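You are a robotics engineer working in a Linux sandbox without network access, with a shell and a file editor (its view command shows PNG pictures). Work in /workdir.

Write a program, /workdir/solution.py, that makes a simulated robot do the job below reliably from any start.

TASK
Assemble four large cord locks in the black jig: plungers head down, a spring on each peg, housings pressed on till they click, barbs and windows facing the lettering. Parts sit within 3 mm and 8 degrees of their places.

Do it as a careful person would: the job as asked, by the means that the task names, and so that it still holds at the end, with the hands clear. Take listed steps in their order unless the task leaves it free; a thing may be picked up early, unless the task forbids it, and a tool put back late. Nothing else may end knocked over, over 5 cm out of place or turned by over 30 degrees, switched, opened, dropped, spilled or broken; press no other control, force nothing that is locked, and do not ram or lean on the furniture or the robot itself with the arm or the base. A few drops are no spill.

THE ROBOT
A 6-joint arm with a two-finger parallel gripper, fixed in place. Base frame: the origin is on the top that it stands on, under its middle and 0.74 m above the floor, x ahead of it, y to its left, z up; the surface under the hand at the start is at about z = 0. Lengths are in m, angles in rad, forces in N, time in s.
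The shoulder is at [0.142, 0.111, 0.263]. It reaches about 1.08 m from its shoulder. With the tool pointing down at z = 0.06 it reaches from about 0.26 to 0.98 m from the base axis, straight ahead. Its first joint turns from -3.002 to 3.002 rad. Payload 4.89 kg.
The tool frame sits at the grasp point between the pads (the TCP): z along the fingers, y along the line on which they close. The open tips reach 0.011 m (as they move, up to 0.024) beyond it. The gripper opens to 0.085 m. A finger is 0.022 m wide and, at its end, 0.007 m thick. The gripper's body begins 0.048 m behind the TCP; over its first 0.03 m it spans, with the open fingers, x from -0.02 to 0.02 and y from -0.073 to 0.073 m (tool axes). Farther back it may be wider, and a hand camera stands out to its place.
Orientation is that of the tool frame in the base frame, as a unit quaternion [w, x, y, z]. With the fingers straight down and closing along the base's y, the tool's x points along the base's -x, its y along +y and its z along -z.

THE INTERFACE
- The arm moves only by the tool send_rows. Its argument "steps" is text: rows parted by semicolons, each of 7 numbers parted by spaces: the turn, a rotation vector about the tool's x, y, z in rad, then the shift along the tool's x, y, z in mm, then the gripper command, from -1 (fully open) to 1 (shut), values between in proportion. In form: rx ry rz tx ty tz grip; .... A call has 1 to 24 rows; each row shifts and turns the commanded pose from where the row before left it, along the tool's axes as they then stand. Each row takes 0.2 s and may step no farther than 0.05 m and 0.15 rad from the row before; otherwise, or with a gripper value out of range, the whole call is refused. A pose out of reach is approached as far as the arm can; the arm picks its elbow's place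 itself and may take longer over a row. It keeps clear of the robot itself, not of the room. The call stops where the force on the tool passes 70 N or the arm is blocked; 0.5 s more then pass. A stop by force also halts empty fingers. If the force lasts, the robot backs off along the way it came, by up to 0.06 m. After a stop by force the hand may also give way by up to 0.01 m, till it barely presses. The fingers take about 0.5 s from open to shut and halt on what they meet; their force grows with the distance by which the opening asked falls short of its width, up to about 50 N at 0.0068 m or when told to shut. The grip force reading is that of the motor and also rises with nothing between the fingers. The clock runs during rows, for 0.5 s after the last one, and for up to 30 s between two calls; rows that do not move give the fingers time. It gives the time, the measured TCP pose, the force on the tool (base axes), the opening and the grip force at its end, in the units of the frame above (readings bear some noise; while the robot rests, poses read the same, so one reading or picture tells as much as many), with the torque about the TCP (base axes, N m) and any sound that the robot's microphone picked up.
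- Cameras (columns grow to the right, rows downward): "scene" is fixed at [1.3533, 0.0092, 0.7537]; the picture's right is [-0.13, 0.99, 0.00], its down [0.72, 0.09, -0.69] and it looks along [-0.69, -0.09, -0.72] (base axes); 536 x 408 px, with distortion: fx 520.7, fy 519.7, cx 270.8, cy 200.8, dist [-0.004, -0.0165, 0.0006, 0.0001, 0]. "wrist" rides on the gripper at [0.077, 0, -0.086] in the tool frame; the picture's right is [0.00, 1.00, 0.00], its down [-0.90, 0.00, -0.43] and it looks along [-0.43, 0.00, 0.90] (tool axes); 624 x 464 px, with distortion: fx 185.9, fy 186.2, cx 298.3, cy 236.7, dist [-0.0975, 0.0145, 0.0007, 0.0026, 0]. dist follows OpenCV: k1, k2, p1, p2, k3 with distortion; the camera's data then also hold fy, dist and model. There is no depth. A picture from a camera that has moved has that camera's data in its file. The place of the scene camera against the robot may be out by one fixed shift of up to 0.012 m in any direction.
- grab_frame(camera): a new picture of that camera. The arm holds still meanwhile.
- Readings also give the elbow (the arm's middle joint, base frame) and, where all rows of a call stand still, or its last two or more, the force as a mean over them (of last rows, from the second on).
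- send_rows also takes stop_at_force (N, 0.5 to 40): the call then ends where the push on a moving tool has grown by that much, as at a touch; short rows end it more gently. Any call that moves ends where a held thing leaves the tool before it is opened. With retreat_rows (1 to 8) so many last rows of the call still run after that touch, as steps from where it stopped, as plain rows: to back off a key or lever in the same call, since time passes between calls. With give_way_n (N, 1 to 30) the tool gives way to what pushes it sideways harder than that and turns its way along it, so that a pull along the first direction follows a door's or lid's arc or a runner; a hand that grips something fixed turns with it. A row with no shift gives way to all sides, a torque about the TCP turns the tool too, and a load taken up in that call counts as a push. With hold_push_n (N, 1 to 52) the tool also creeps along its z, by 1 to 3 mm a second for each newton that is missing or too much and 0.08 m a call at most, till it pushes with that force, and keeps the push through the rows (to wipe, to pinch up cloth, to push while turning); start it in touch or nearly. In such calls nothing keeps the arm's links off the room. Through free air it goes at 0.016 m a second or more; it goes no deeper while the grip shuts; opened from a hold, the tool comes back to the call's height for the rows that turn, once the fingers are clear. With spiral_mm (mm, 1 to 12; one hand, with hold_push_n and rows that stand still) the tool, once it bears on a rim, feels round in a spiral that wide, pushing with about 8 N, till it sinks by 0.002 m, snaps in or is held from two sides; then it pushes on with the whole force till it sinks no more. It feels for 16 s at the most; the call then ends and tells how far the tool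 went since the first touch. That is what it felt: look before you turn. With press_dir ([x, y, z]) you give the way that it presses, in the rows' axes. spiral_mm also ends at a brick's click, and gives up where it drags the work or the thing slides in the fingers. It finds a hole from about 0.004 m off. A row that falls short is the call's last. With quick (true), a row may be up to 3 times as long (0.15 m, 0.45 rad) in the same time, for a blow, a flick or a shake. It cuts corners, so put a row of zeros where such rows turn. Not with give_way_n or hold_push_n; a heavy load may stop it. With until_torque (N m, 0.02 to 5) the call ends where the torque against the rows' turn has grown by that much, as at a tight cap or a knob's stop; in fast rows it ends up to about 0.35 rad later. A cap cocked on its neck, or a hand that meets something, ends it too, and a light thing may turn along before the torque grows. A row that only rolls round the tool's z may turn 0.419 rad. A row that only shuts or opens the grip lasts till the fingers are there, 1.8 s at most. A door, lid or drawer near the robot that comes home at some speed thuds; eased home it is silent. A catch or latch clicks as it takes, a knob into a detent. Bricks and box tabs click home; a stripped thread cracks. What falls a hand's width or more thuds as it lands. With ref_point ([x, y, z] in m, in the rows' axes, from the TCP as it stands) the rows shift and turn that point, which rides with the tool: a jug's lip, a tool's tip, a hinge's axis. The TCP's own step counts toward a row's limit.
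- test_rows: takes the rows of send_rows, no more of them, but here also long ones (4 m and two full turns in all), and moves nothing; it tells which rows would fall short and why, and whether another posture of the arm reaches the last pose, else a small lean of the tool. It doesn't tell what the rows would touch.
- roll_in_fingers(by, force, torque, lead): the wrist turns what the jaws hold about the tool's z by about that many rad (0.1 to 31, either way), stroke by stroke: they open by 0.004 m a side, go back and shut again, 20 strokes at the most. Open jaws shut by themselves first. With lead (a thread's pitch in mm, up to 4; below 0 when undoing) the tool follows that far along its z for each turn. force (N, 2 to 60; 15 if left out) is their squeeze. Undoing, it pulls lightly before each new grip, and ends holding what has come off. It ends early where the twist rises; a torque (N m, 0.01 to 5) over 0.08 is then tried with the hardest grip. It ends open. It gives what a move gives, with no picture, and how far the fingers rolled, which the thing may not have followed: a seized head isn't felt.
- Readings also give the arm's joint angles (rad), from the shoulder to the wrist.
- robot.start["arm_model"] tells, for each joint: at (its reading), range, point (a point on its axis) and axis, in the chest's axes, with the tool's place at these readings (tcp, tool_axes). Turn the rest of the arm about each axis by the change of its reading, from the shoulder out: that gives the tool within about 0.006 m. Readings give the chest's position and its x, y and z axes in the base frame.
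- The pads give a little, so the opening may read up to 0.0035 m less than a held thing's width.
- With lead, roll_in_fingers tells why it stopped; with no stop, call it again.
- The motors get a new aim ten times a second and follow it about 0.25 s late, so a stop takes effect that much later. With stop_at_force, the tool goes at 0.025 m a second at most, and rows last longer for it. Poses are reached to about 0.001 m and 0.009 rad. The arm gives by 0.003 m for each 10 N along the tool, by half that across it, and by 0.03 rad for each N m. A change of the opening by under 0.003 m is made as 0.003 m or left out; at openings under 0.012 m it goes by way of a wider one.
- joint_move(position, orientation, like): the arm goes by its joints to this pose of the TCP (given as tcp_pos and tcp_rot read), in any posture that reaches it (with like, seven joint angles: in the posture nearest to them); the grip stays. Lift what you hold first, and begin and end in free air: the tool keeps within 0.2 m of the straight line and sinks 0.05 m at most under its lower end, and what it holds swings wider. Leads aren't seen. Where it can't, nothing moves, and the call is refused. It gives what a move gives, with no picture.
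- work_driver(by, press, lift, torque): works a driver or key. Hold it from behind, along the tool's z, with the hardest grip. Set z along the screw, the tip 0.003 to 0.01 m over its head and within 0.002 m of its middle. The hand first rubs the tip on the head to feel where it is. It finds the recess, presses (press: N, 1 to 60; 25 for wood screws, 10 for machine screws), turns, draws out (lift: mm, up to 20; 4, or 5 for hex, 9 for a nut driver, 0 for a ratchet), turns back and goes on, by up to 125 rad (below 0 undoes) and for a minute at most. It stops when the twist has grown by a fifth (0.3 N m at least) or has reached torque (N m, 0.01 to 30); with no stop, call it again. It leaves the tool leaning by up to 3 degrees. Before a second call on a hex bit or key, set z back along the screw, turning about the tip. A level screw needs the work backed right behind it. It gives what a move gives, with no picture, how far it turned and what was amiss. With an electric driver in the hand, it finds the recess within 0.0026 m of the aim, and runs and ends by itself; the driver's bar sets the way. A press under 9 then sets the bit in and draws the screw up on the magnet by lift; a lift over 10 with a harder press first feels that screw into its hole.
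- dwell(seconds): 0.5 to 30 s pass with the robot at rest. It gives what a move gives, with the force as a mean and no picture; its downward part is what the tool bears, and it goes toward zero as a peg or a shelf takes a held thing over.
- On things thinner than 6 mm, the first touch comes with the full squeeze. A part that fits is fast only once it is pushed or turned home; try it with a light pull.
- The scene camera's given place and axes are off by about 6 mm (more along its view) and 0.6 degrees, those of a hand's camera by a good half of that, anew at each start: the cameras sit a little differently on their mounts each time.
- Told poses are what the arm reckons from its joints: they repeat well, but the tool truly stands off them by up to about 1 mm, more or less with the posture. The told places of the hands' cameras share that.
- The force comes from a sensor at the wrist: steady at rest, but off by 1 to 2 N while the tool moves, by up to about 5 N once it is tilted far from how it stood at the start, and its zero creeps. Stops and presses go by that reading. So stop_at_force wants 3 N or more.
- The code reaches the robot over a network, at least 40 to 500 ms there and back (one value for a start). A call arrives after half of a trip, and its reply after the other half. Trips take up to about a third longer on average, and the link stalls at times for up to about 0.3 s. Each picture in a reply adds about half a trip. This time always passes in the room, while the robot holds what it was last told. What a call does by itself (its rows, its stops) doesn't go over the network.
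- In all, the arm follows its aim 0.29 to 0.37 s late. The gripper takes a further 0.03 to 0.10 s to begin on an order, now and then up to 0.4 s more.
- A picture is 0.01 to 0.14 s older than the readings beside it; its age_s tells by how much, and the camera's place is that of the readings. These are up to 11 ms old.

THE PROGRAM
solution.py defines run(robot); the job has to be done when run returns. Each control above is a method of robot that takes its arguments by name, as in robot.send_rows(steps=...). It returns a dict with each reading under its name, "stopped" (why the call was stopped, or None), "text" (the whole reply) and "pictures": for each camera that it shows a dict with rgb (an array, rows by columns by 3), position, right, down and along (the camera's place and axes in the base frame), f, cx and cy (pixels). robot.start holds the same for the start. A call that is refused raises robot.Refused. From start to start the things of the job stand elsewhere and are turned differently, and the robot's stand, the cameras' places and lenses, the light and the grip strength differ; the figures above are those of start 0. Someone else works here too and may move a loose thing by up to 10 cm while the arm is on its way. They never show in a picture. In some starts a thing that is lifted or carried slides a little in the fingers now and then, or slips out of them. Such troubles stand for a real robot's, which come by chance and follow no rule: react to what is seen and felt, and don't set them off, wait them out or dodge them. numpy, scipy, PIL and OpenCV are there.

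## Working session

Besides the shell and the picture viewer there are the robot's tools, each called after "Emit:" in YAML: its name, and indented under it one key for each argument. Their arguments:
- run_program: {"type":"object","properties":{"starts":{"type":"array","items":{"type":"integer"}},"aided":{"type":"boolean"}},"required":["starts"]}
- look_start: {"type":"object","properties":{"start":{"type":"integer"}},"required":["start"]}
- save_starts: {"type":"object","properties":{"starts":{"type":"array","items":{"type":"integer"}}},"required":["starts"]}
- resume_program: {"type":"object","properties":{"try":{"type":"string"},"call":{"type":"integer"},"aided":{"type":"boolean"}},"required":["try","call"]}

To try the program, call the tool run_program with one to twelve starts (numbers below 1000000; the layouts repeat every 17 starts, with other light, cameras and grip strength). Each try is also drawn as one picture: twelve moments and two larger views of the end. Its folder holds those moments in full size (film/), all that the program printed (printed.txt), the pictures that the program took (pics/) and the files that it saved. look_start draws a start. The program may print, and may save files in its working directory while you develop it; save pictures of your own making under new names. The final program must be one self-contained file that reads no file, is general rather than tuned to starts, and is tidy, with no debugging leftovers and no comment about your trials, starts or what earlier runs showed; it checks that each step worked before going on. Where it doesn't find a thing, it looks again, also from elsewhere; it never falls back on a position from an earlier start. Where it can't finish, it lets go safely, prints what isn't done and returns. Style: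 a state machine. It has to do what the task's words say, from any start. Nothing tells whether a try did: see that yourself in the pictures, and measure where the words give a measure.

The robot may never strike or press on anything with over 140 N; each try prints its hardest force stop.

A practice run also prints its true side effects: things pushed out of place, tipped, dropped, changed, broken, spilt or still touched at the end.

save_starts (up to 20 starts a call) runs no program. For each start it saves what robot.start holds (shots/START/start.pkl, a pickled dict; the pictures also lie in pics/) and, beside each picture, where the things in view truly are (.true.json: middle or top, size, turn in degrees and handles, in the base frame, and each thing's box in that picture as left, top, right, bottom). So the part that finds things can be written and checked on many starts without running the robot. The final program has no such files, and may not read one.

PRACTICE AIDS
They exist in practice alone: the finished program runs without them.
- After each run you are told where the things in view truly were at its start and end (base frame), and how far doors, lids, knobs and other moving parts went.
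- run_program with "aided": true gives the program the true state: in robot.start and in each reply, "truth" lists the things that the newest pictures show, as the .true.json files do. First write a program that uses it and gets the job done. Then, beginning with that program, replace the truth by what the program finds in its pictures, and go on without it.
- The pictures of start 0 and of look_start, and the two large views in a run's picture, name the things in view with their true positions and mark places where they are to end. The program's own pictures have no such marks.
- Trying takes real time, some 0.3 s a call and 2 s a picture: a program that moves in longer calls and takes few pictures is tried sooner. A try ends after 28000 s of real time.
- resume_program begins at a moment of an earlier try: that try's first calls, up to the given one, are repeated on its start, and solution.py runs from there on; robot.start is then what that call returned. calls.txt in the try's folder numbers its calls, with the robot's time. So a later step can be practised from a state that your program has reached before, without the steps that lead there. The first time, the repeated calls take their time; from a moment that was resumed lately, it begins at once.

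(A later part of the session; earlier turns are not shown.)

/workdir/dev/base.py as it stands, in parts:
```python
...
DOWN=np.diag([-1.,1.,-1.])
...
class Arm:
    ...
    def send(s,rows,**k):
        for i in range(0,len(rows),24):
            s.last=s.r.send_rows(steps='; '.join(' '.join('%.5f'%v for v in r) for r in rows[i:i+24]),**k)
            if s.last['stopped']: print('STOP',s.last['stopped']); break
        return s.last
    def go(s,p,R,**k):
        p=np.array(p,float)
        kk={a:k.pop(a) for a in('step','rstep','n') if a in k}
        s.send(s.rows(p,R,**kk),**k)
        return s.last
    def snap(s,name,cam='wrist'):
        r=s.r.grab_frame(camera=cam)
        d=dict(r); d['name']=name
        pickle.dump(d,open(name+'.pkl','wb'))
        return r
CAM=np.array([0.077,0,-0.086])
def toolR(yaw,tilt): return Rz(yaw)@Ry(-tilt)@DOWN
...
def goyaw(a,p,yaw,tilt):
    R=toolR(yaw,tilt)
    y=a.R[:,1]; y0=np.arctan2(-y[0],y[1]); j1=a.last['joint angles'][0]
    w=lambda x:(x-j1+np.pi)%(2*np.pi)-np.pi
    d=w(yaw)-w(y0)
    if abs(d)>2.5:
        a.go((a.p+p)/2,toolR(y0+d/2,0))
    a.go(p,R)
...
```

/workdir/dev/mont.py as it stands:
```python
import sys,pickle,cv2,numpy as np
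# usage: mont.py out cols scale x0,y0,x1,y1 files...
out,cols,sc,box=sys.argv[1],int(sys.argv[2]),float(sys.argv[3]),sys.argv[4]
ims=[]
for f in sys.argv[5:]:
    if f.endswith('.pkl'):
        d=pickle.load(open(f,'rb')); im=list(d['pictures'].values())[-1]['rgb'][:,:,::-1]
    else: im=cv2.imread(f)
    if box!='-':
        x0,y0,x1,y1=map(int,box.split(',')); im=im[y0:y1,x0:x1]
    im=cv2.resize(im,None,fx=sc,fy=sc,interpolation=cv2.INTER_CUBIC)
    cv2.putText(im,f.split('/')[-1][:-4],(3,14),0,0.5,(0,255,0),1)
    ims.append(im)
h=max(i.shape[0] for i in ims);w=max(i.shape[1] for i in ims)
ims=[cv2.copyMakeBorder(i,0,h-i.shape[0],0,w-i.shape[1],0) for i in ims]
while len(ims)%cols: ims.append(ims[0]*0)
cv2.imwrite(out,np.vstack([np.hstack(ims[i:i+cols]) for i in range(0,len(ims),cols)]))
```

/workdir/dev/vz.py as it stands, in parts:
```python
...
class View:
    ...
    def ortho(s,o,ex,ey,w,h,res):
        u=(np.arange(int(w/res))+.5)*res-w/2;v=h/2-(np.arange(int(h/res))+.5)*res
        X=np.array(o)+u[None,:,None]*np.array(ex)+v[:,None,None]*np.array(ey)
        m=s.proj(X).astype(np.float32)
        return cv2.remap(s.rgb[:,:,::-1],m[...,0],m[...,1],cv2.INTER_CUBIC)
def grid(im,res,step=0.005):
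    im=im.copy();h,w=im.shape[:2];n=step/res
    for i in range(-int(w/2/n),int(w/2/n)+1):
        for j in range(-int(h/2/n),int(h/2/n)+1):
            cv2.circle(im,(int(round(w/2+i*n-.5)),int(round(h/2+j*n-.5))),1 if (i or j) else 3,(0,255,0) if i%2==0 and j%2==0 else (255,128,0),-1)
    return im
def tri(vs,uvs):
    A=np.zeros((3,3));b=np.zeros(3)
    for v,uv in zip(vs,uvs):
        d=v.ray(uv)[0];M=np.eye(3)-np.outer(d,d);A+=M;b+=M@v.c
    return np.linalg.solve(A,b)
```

View /tmp/m.png

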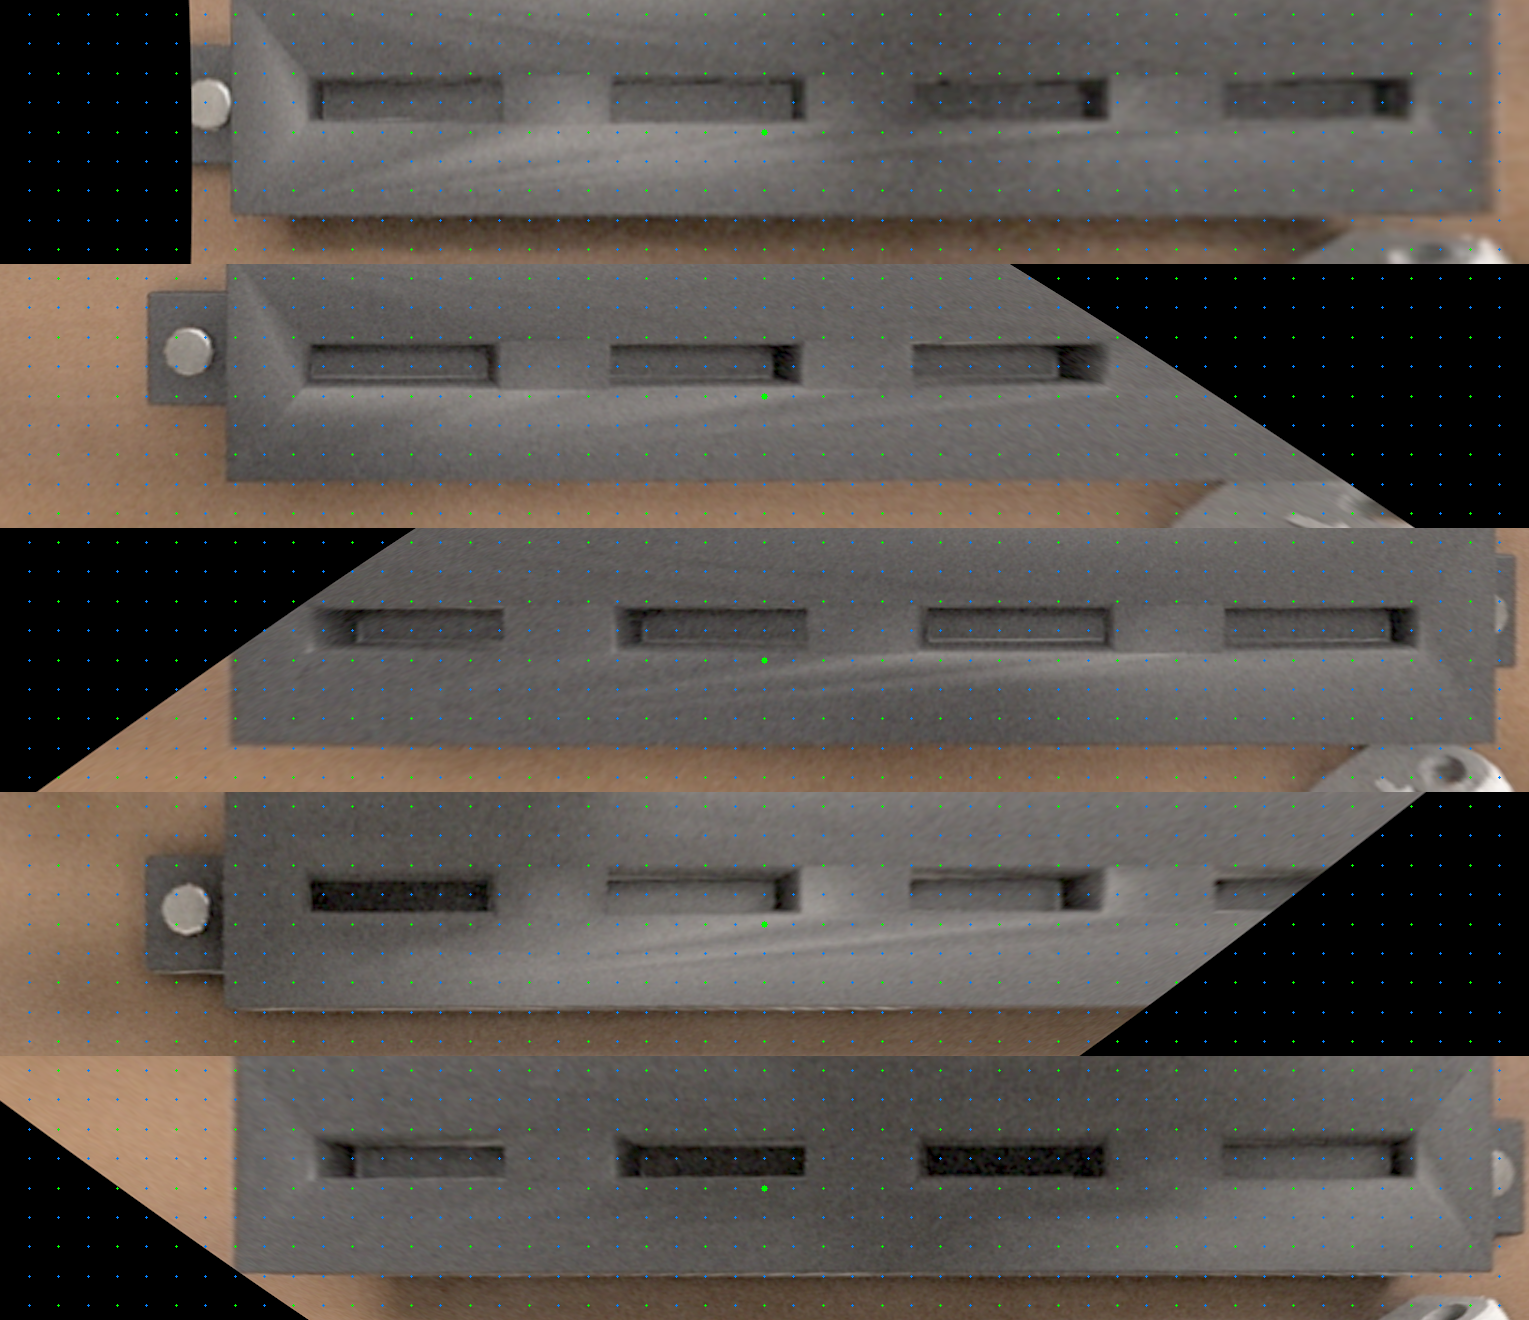

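```bash
cd /workdir && cat > dev/e5.py <<'E'
def closeup(a,name,target,yaw,tilt,camz,back,side=0):
    yaw=np.radians(yaw);tilt=np.radians(tilt)
    R=toolR(yaw,tilt)
    c=np.array([target[0]-back*np.cos(yaw)-side*np.sin(yaw),target[1]-back*np.sin(yaw)+side*np.cos(yaw),camz])
    p=c-R@CAM
    if Rot.from_matrix(a.R.T@R).magnitude()>0.4 or np.linalg.norm(p-a.p)>0.08:
        a.go([*a.p[:2],0.12],a.R)
        goyaw(a,np.array([*p[:2],0.12]),yaw,tilt)
    a.go(p,R); a.send([[0,0,0,0,0,0,a.grip]])
    a.snap(name)
def run(robot):
    a=Arm(robot)
    a.go([0.70,-0.05,0.15],DOWN)
    P=[0.866,0.027]
    closeup(a,'pa',P,48,50,0.04,0.05); closeup(a,'pb',P,48,45,0.05,0.04,0.025); closeup(a,'pc',P,48,45,0.05,0.04,-0.025)
    closeup(a,'pd',P,48,30,0.07,0.0)
    closeup(a,'pe',P,-42,50,0.04,0.055); closeup(a,'pf',P,-42,30,0.07,0.01)
    closeup(a,'pg',P,-132,50,0.04,0.05);closeup(a,'ph',P,-132,45,0.05,0.04,0.025)
    H=[0.769,0.043]
    closeup(a,'ha',H,-81,55,0.035,0.055); closeup(a,'hb',H,-81,40,0.055,0.04);closeup(a,'hc',H,-81,30,0.07,0.0)
    closeup(a,'hd',H,9,55,0.035,0.065); closeup(a,'he',H,9,35,0.065,0.01); closeup(a,'hf',H,-36,50,0.04,0.06)
    S=[0.628,-0.077]
    closeup(a,'sa',S,-88,50,0.05,0.05); closeup(a,'sb',S,-88,25,0.085,0.0); closeup(a,'sc',S,2,25,0.085,0.02)
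    closeup(a,'ja',[0.7255,-0.145],-90,25,0.075,0.0); closeup(a,'jb',[0.7255,-0.145],-90,35,0.07,0.03); closeup(a,'jc',[0.7255,-0.145],0,25,0.075,0.0)
E
cat dev/base.py dev/e5.py > solution.py
```

```text
(no output)
```

Emit:
run_program:
  starts: [0]
  aided: true

```text
start 0: the program ran to its end; ended at 93 s after 83 calls; force stops 0; side effects: none; picture: runs/007_start0/film.png
truly, at the start (base frame, m): large lock plunger middle [0.851, -0.18, 0.012], turned -144.0 degrees; large lock plunger middle [0.866, 0.027, 0.012], turned -42.0 degrees; large lock plunger middle [0.741, -0.105, 0.012], turned 2.0 degrees; large lock plunger middle [0.943, -0.121, 0.012], turned -125.0 degrees; large lock housing middle [0.769, 0.043, 0.007], turned 9.0 degrees; large lock housing middle [0.694, 0.0, 0.007], turned -161.0 degrees; large lock housing middle [0.924, -0.182, 0.007], turned -148.0 degrees; large lock housing middle [0.51, -0.013, 0.007], turned 140.0 degrees; yellow cord tip middle [0.484, -0.164, 0.006], turned -180.0 degrees; yellow cord tip middle [0.442, -0.164, 0.006], turned -180.0 degrees; spring rack middle [0.609, -0.077, 0.011], turned -178.0 degrees; yellow drawcord middle [0.464, -0.077, 0.003]; red cord tip middle [0.398, -0.164, 0.006], turned -180.0 degrees; housing rack middle [0.751, -0.235, 0.011], turned -180.0 degrees; red cord tip middle [0.356, -0.164, 0.006], turned -180.0 degrees; red drawcord middle [0.377, -0.077, 0.003]
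truly, at the end (base frame, m): large lock plunger middle [0.851, -0.18, 0.012], turned -144.0 degrees; large lock plunger middle [0.866, 0.027, 0.012], turned -42.0 degrees; large lock plunger middle [0.741, -0.105, 0.012], turned 2.0 degrees; large lock plunger middle [0.943, -0.121, 0.012], turned -125.0 degrees; large lock housing middle [0.769, 0.043, 0.007], turned 9.0 degrees; large lock housing middle [0.694, 0.0, 0.007], turned -161.0 degrees; large lock housing middle [0.924, -0.182, 0.007], turned -148.0 degrees; large lock housing middle [0.51, -0.013, 0.007], turned 140.0 degrees; plunger rack middle [0.856, -0.05, 0.007], turned -180.0 degrees; housing rack middle [0.751, -0.234, 0.011], turned -180.0 degrees; spring rack middle [0.609, -0.077, 0.011], turned -178.0 degrees; leaflet middle [0.839, -0.397, 0.133], turned 174.0 degrees; yellow cord tip middle [0.484, -0.164, 0.006], turned -180.0 degrees; yellow drawcord middle [0.464, -0.077, 0.003]
```

```bash
cd /workdir/runs/007_start0; python3 ../../dev/mont.py /tmp/m.png 4 1.6 180,0,420,290 p?.pkl;  python3 ../../dev/mont.py /tmp/n.png 4 1.35 150,0,450,280 h?.pkl s?.pkl j?.pkl
```

```text
(no output)
```

View /tmp/m.png

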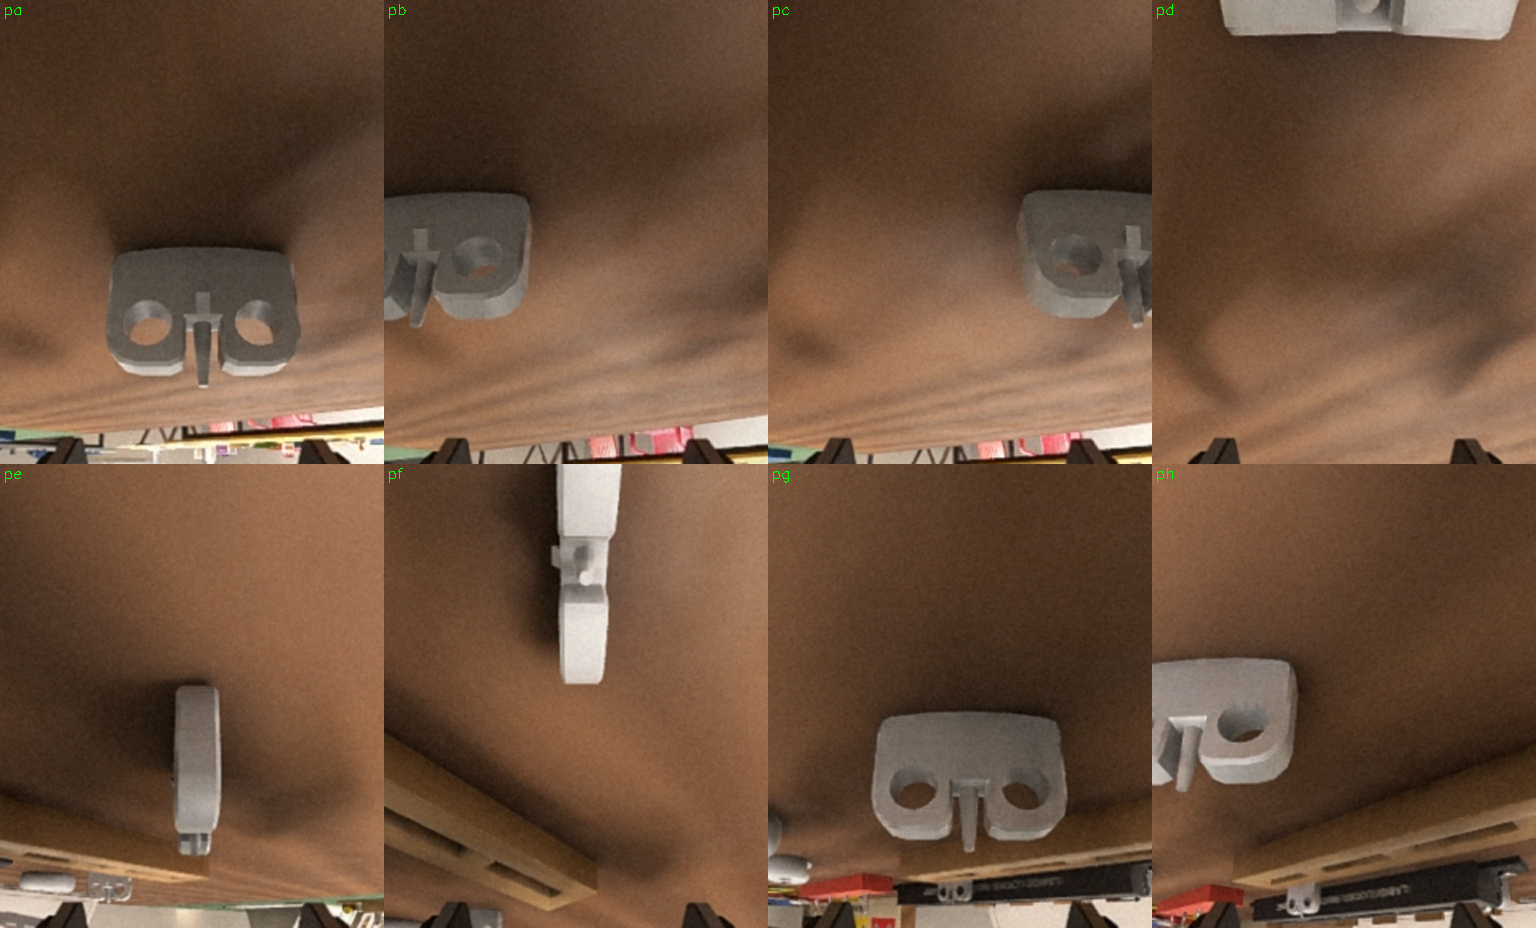

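View /tmp/n.png

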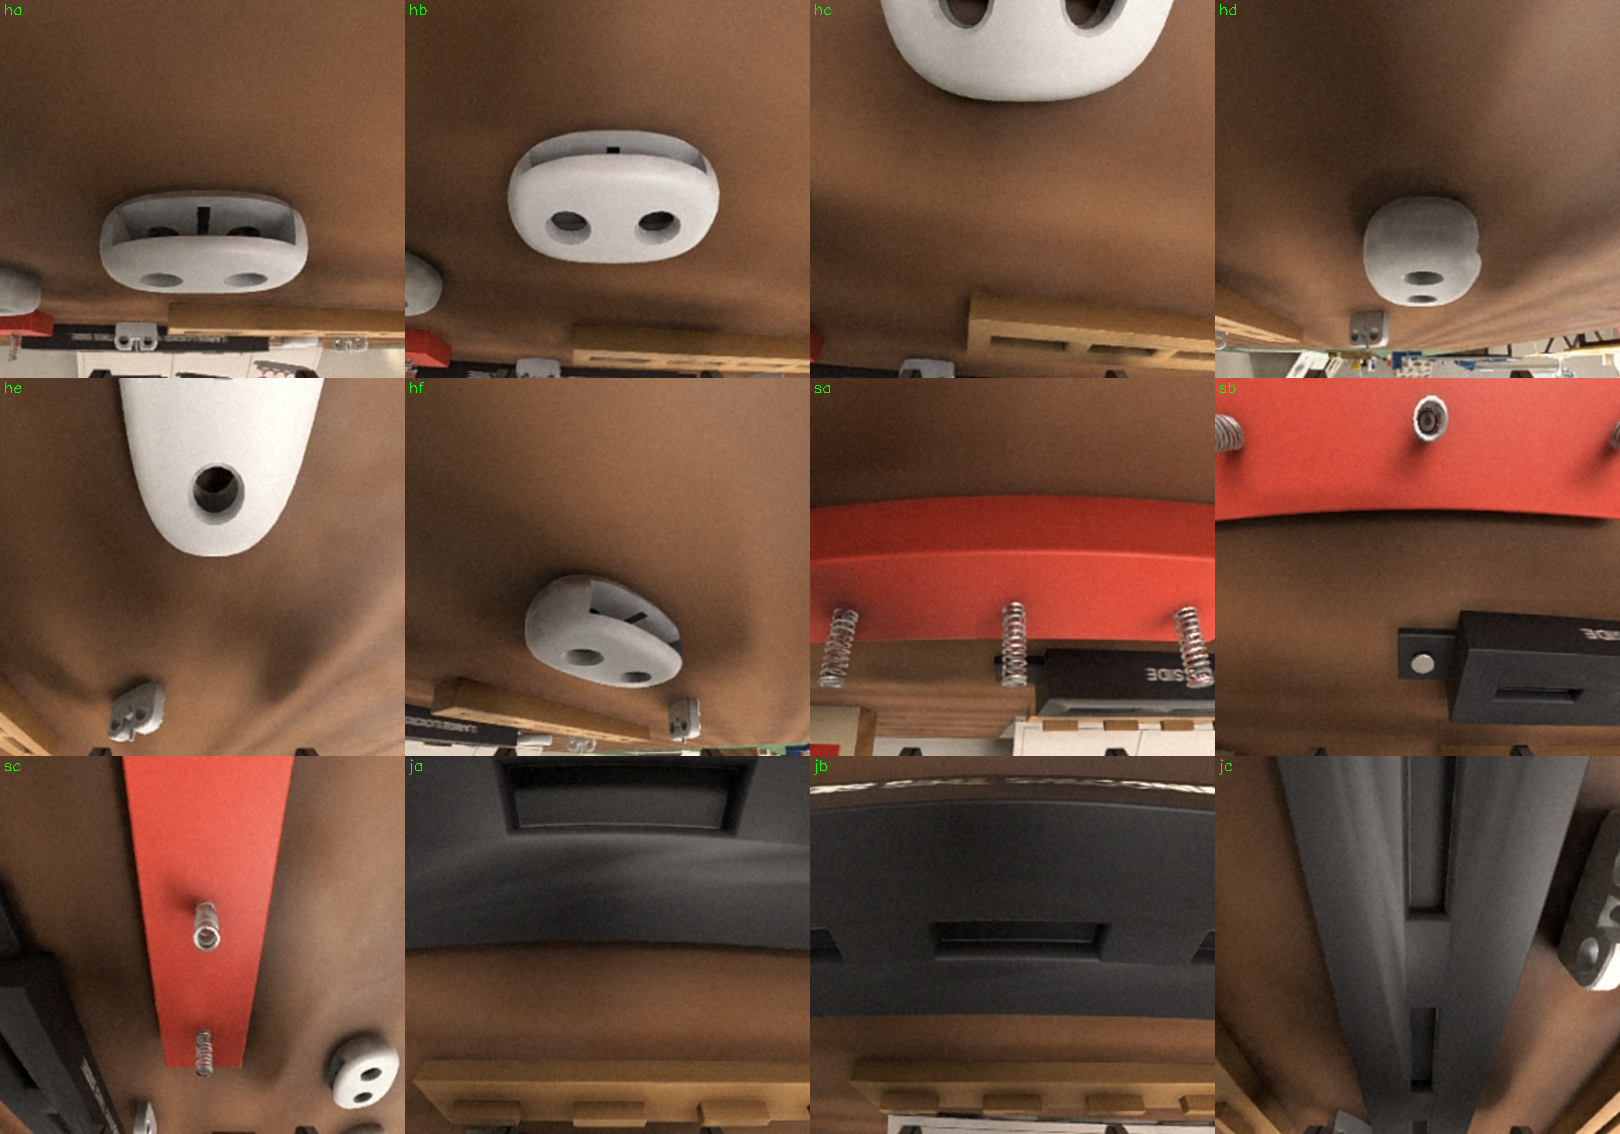

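```bash
cd /workdir && cat > /tmp/a.py <<'E'
import sys;sys.path.insert(0,'dev')
from vz import *
he=np.load('dev/he0.npy')
V={k:View('runs/007_start0/%s.pkl'%k,he) for k in 'pa pb pc pd pe pf pg ph ha hb hc hd he hf sa sb sc ja jb jc'.split()}
px=lambda x,y:[180+(x%384)/1.6-.2,(y%464)/1.6-.2]
tip=tri([V[k] for k in('pa','pb','pc','pf','pg','ph')],[px(203,385),px(415,325),px(1138,325),px(586,578),px(969,849),px(1181,790)])
print('tip',tip)
g=lambda im:(255*(np.clip(im/200.,0,1))**.8).astype(np.uint8)
a=np.radians(-42);ex=np.array([np.cos(a),np.sin(a),0]);ey=np.array([-ex[1],ex[0],0]);ez=np.array([0,0,1.])
o=np.array([*tip[:2],0.01]);r=0.00008
ims=[V['pa'].ortho(o-ey*.0027,ex,ez,.04,.036,r),V['pg'].ortho(o+ey*.0027,-ex,ez,.04,.036,r),V['pf'].ortho(o+ez*.011,ex,ey,.04,.036,r)]
H=np.array([.769,.043,0]);a=np.radians(9);ex=np.array([np.cos(a),np.sin(a),0]);ey=np.array([-ex[1],ex[0],0])
W=View('runs/004_start0/h1a.pkl',he)
r=.0001
im2=[W.ortho(H+ez*.007,ex,ey,.05,.04,r),V['hb'].ortho(H+ez*.0135,ex,ey,.05,.04,r),V['ha'].ortho(H+ez*.004,ex,ey,.05,.04,r)]
cv2.imwrite('/tmp/m.png',np.vstack([np.hstack([grid(g(i),.00008,.0025) for i in ims])[:,:1500],np.hstack([grid(i,r,.0025) for i in im2])[:,:1500]]))
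E
python3 /tmp/a.py
```

```text
tip [0.86552727 0.02759179 0.02454639]Traceback (most recent call last):
  File "/tmp/a.py", line 16, in <module>
    cv2.imwrite('/tmp/m.png',np.vstack([np.hstack([grid(g(i),.00008,.0025) for i in ims])[:,:1500],np.hstack([grid(i,r,.0025) for i in im2])[:,:1500]]))
                             ~~~~~~~~~^^^^^^^^^^^^^^^^^^^^^^^^^^^^^^^^^^^^^^^^^^^^^^^^^^^^^^^^^^^^^^^^^^^^^^^^^^^^^^^^^^^^^^^^^^^^^^^^^^^^^^^^^^^^^^^^^
    return _nx.concatenate(arrs, 0, dtype=dtype, casting=casting)
           ~~~~~~~~~~~~~~~^^^^^^^^^^^^^^^^^^^^^^^^^^^^^^^^^^^^^^^
ValueError: all the input array dimensions except for the concatenation axis must match exactly, but along dimension 1, the array at index 0 has size 1497 and the array at index 1 has size 1500
```

View /tmp/m.png

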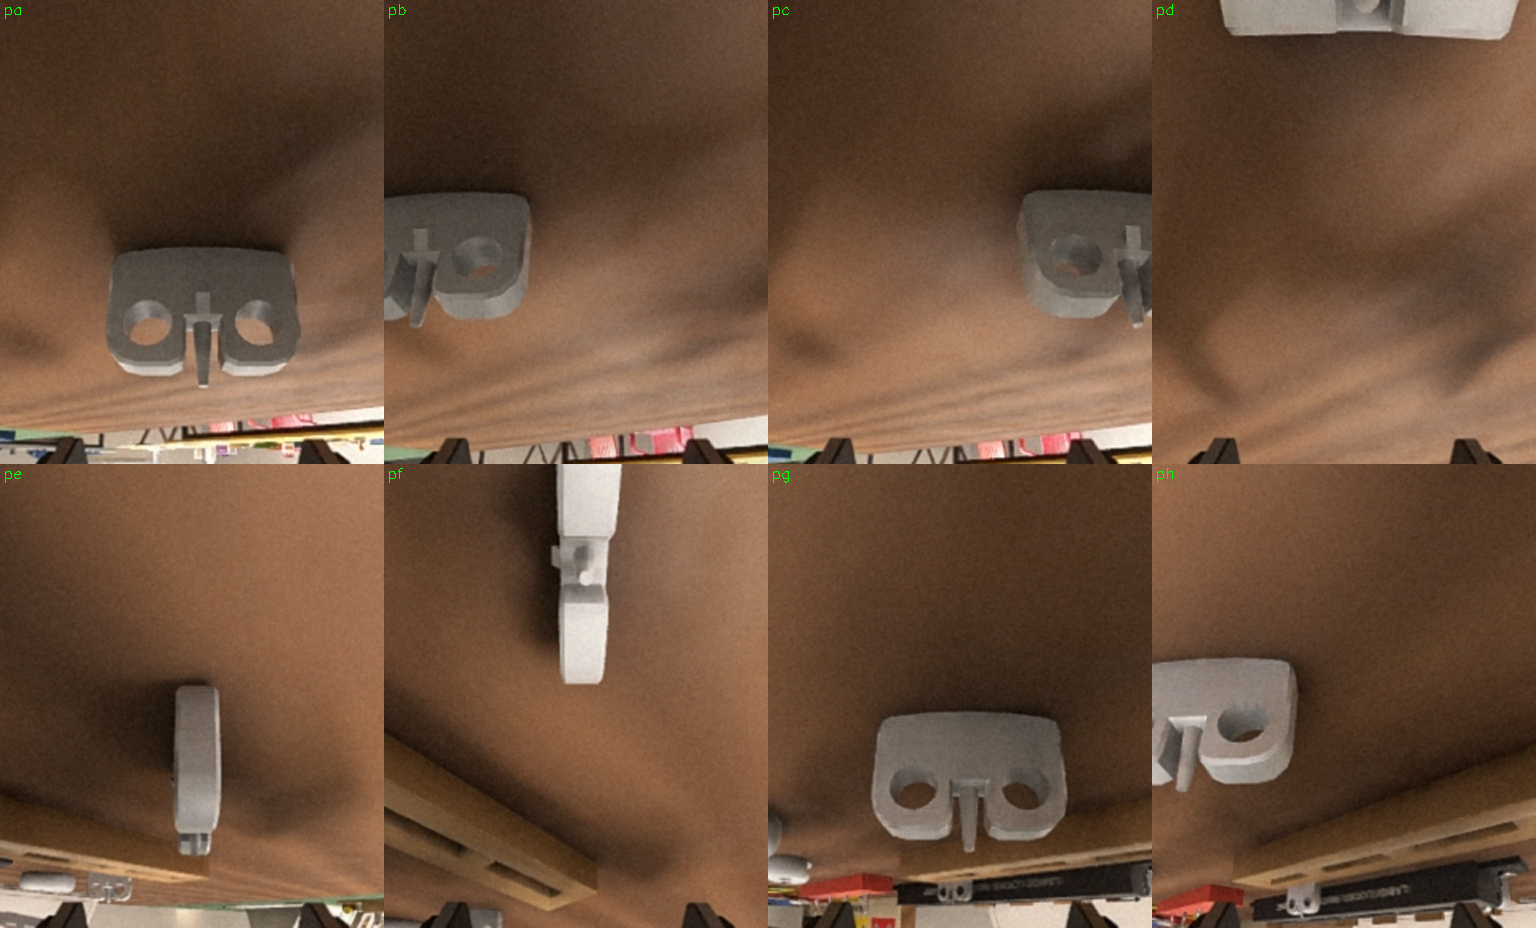

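```bash
cd /workdir && sed -i 's/:1500/:1497/g' /tmp/a.py && python3 /tmp/a.py
```

```text
tip [0.86552727 0.02759179 0.02454639]
```

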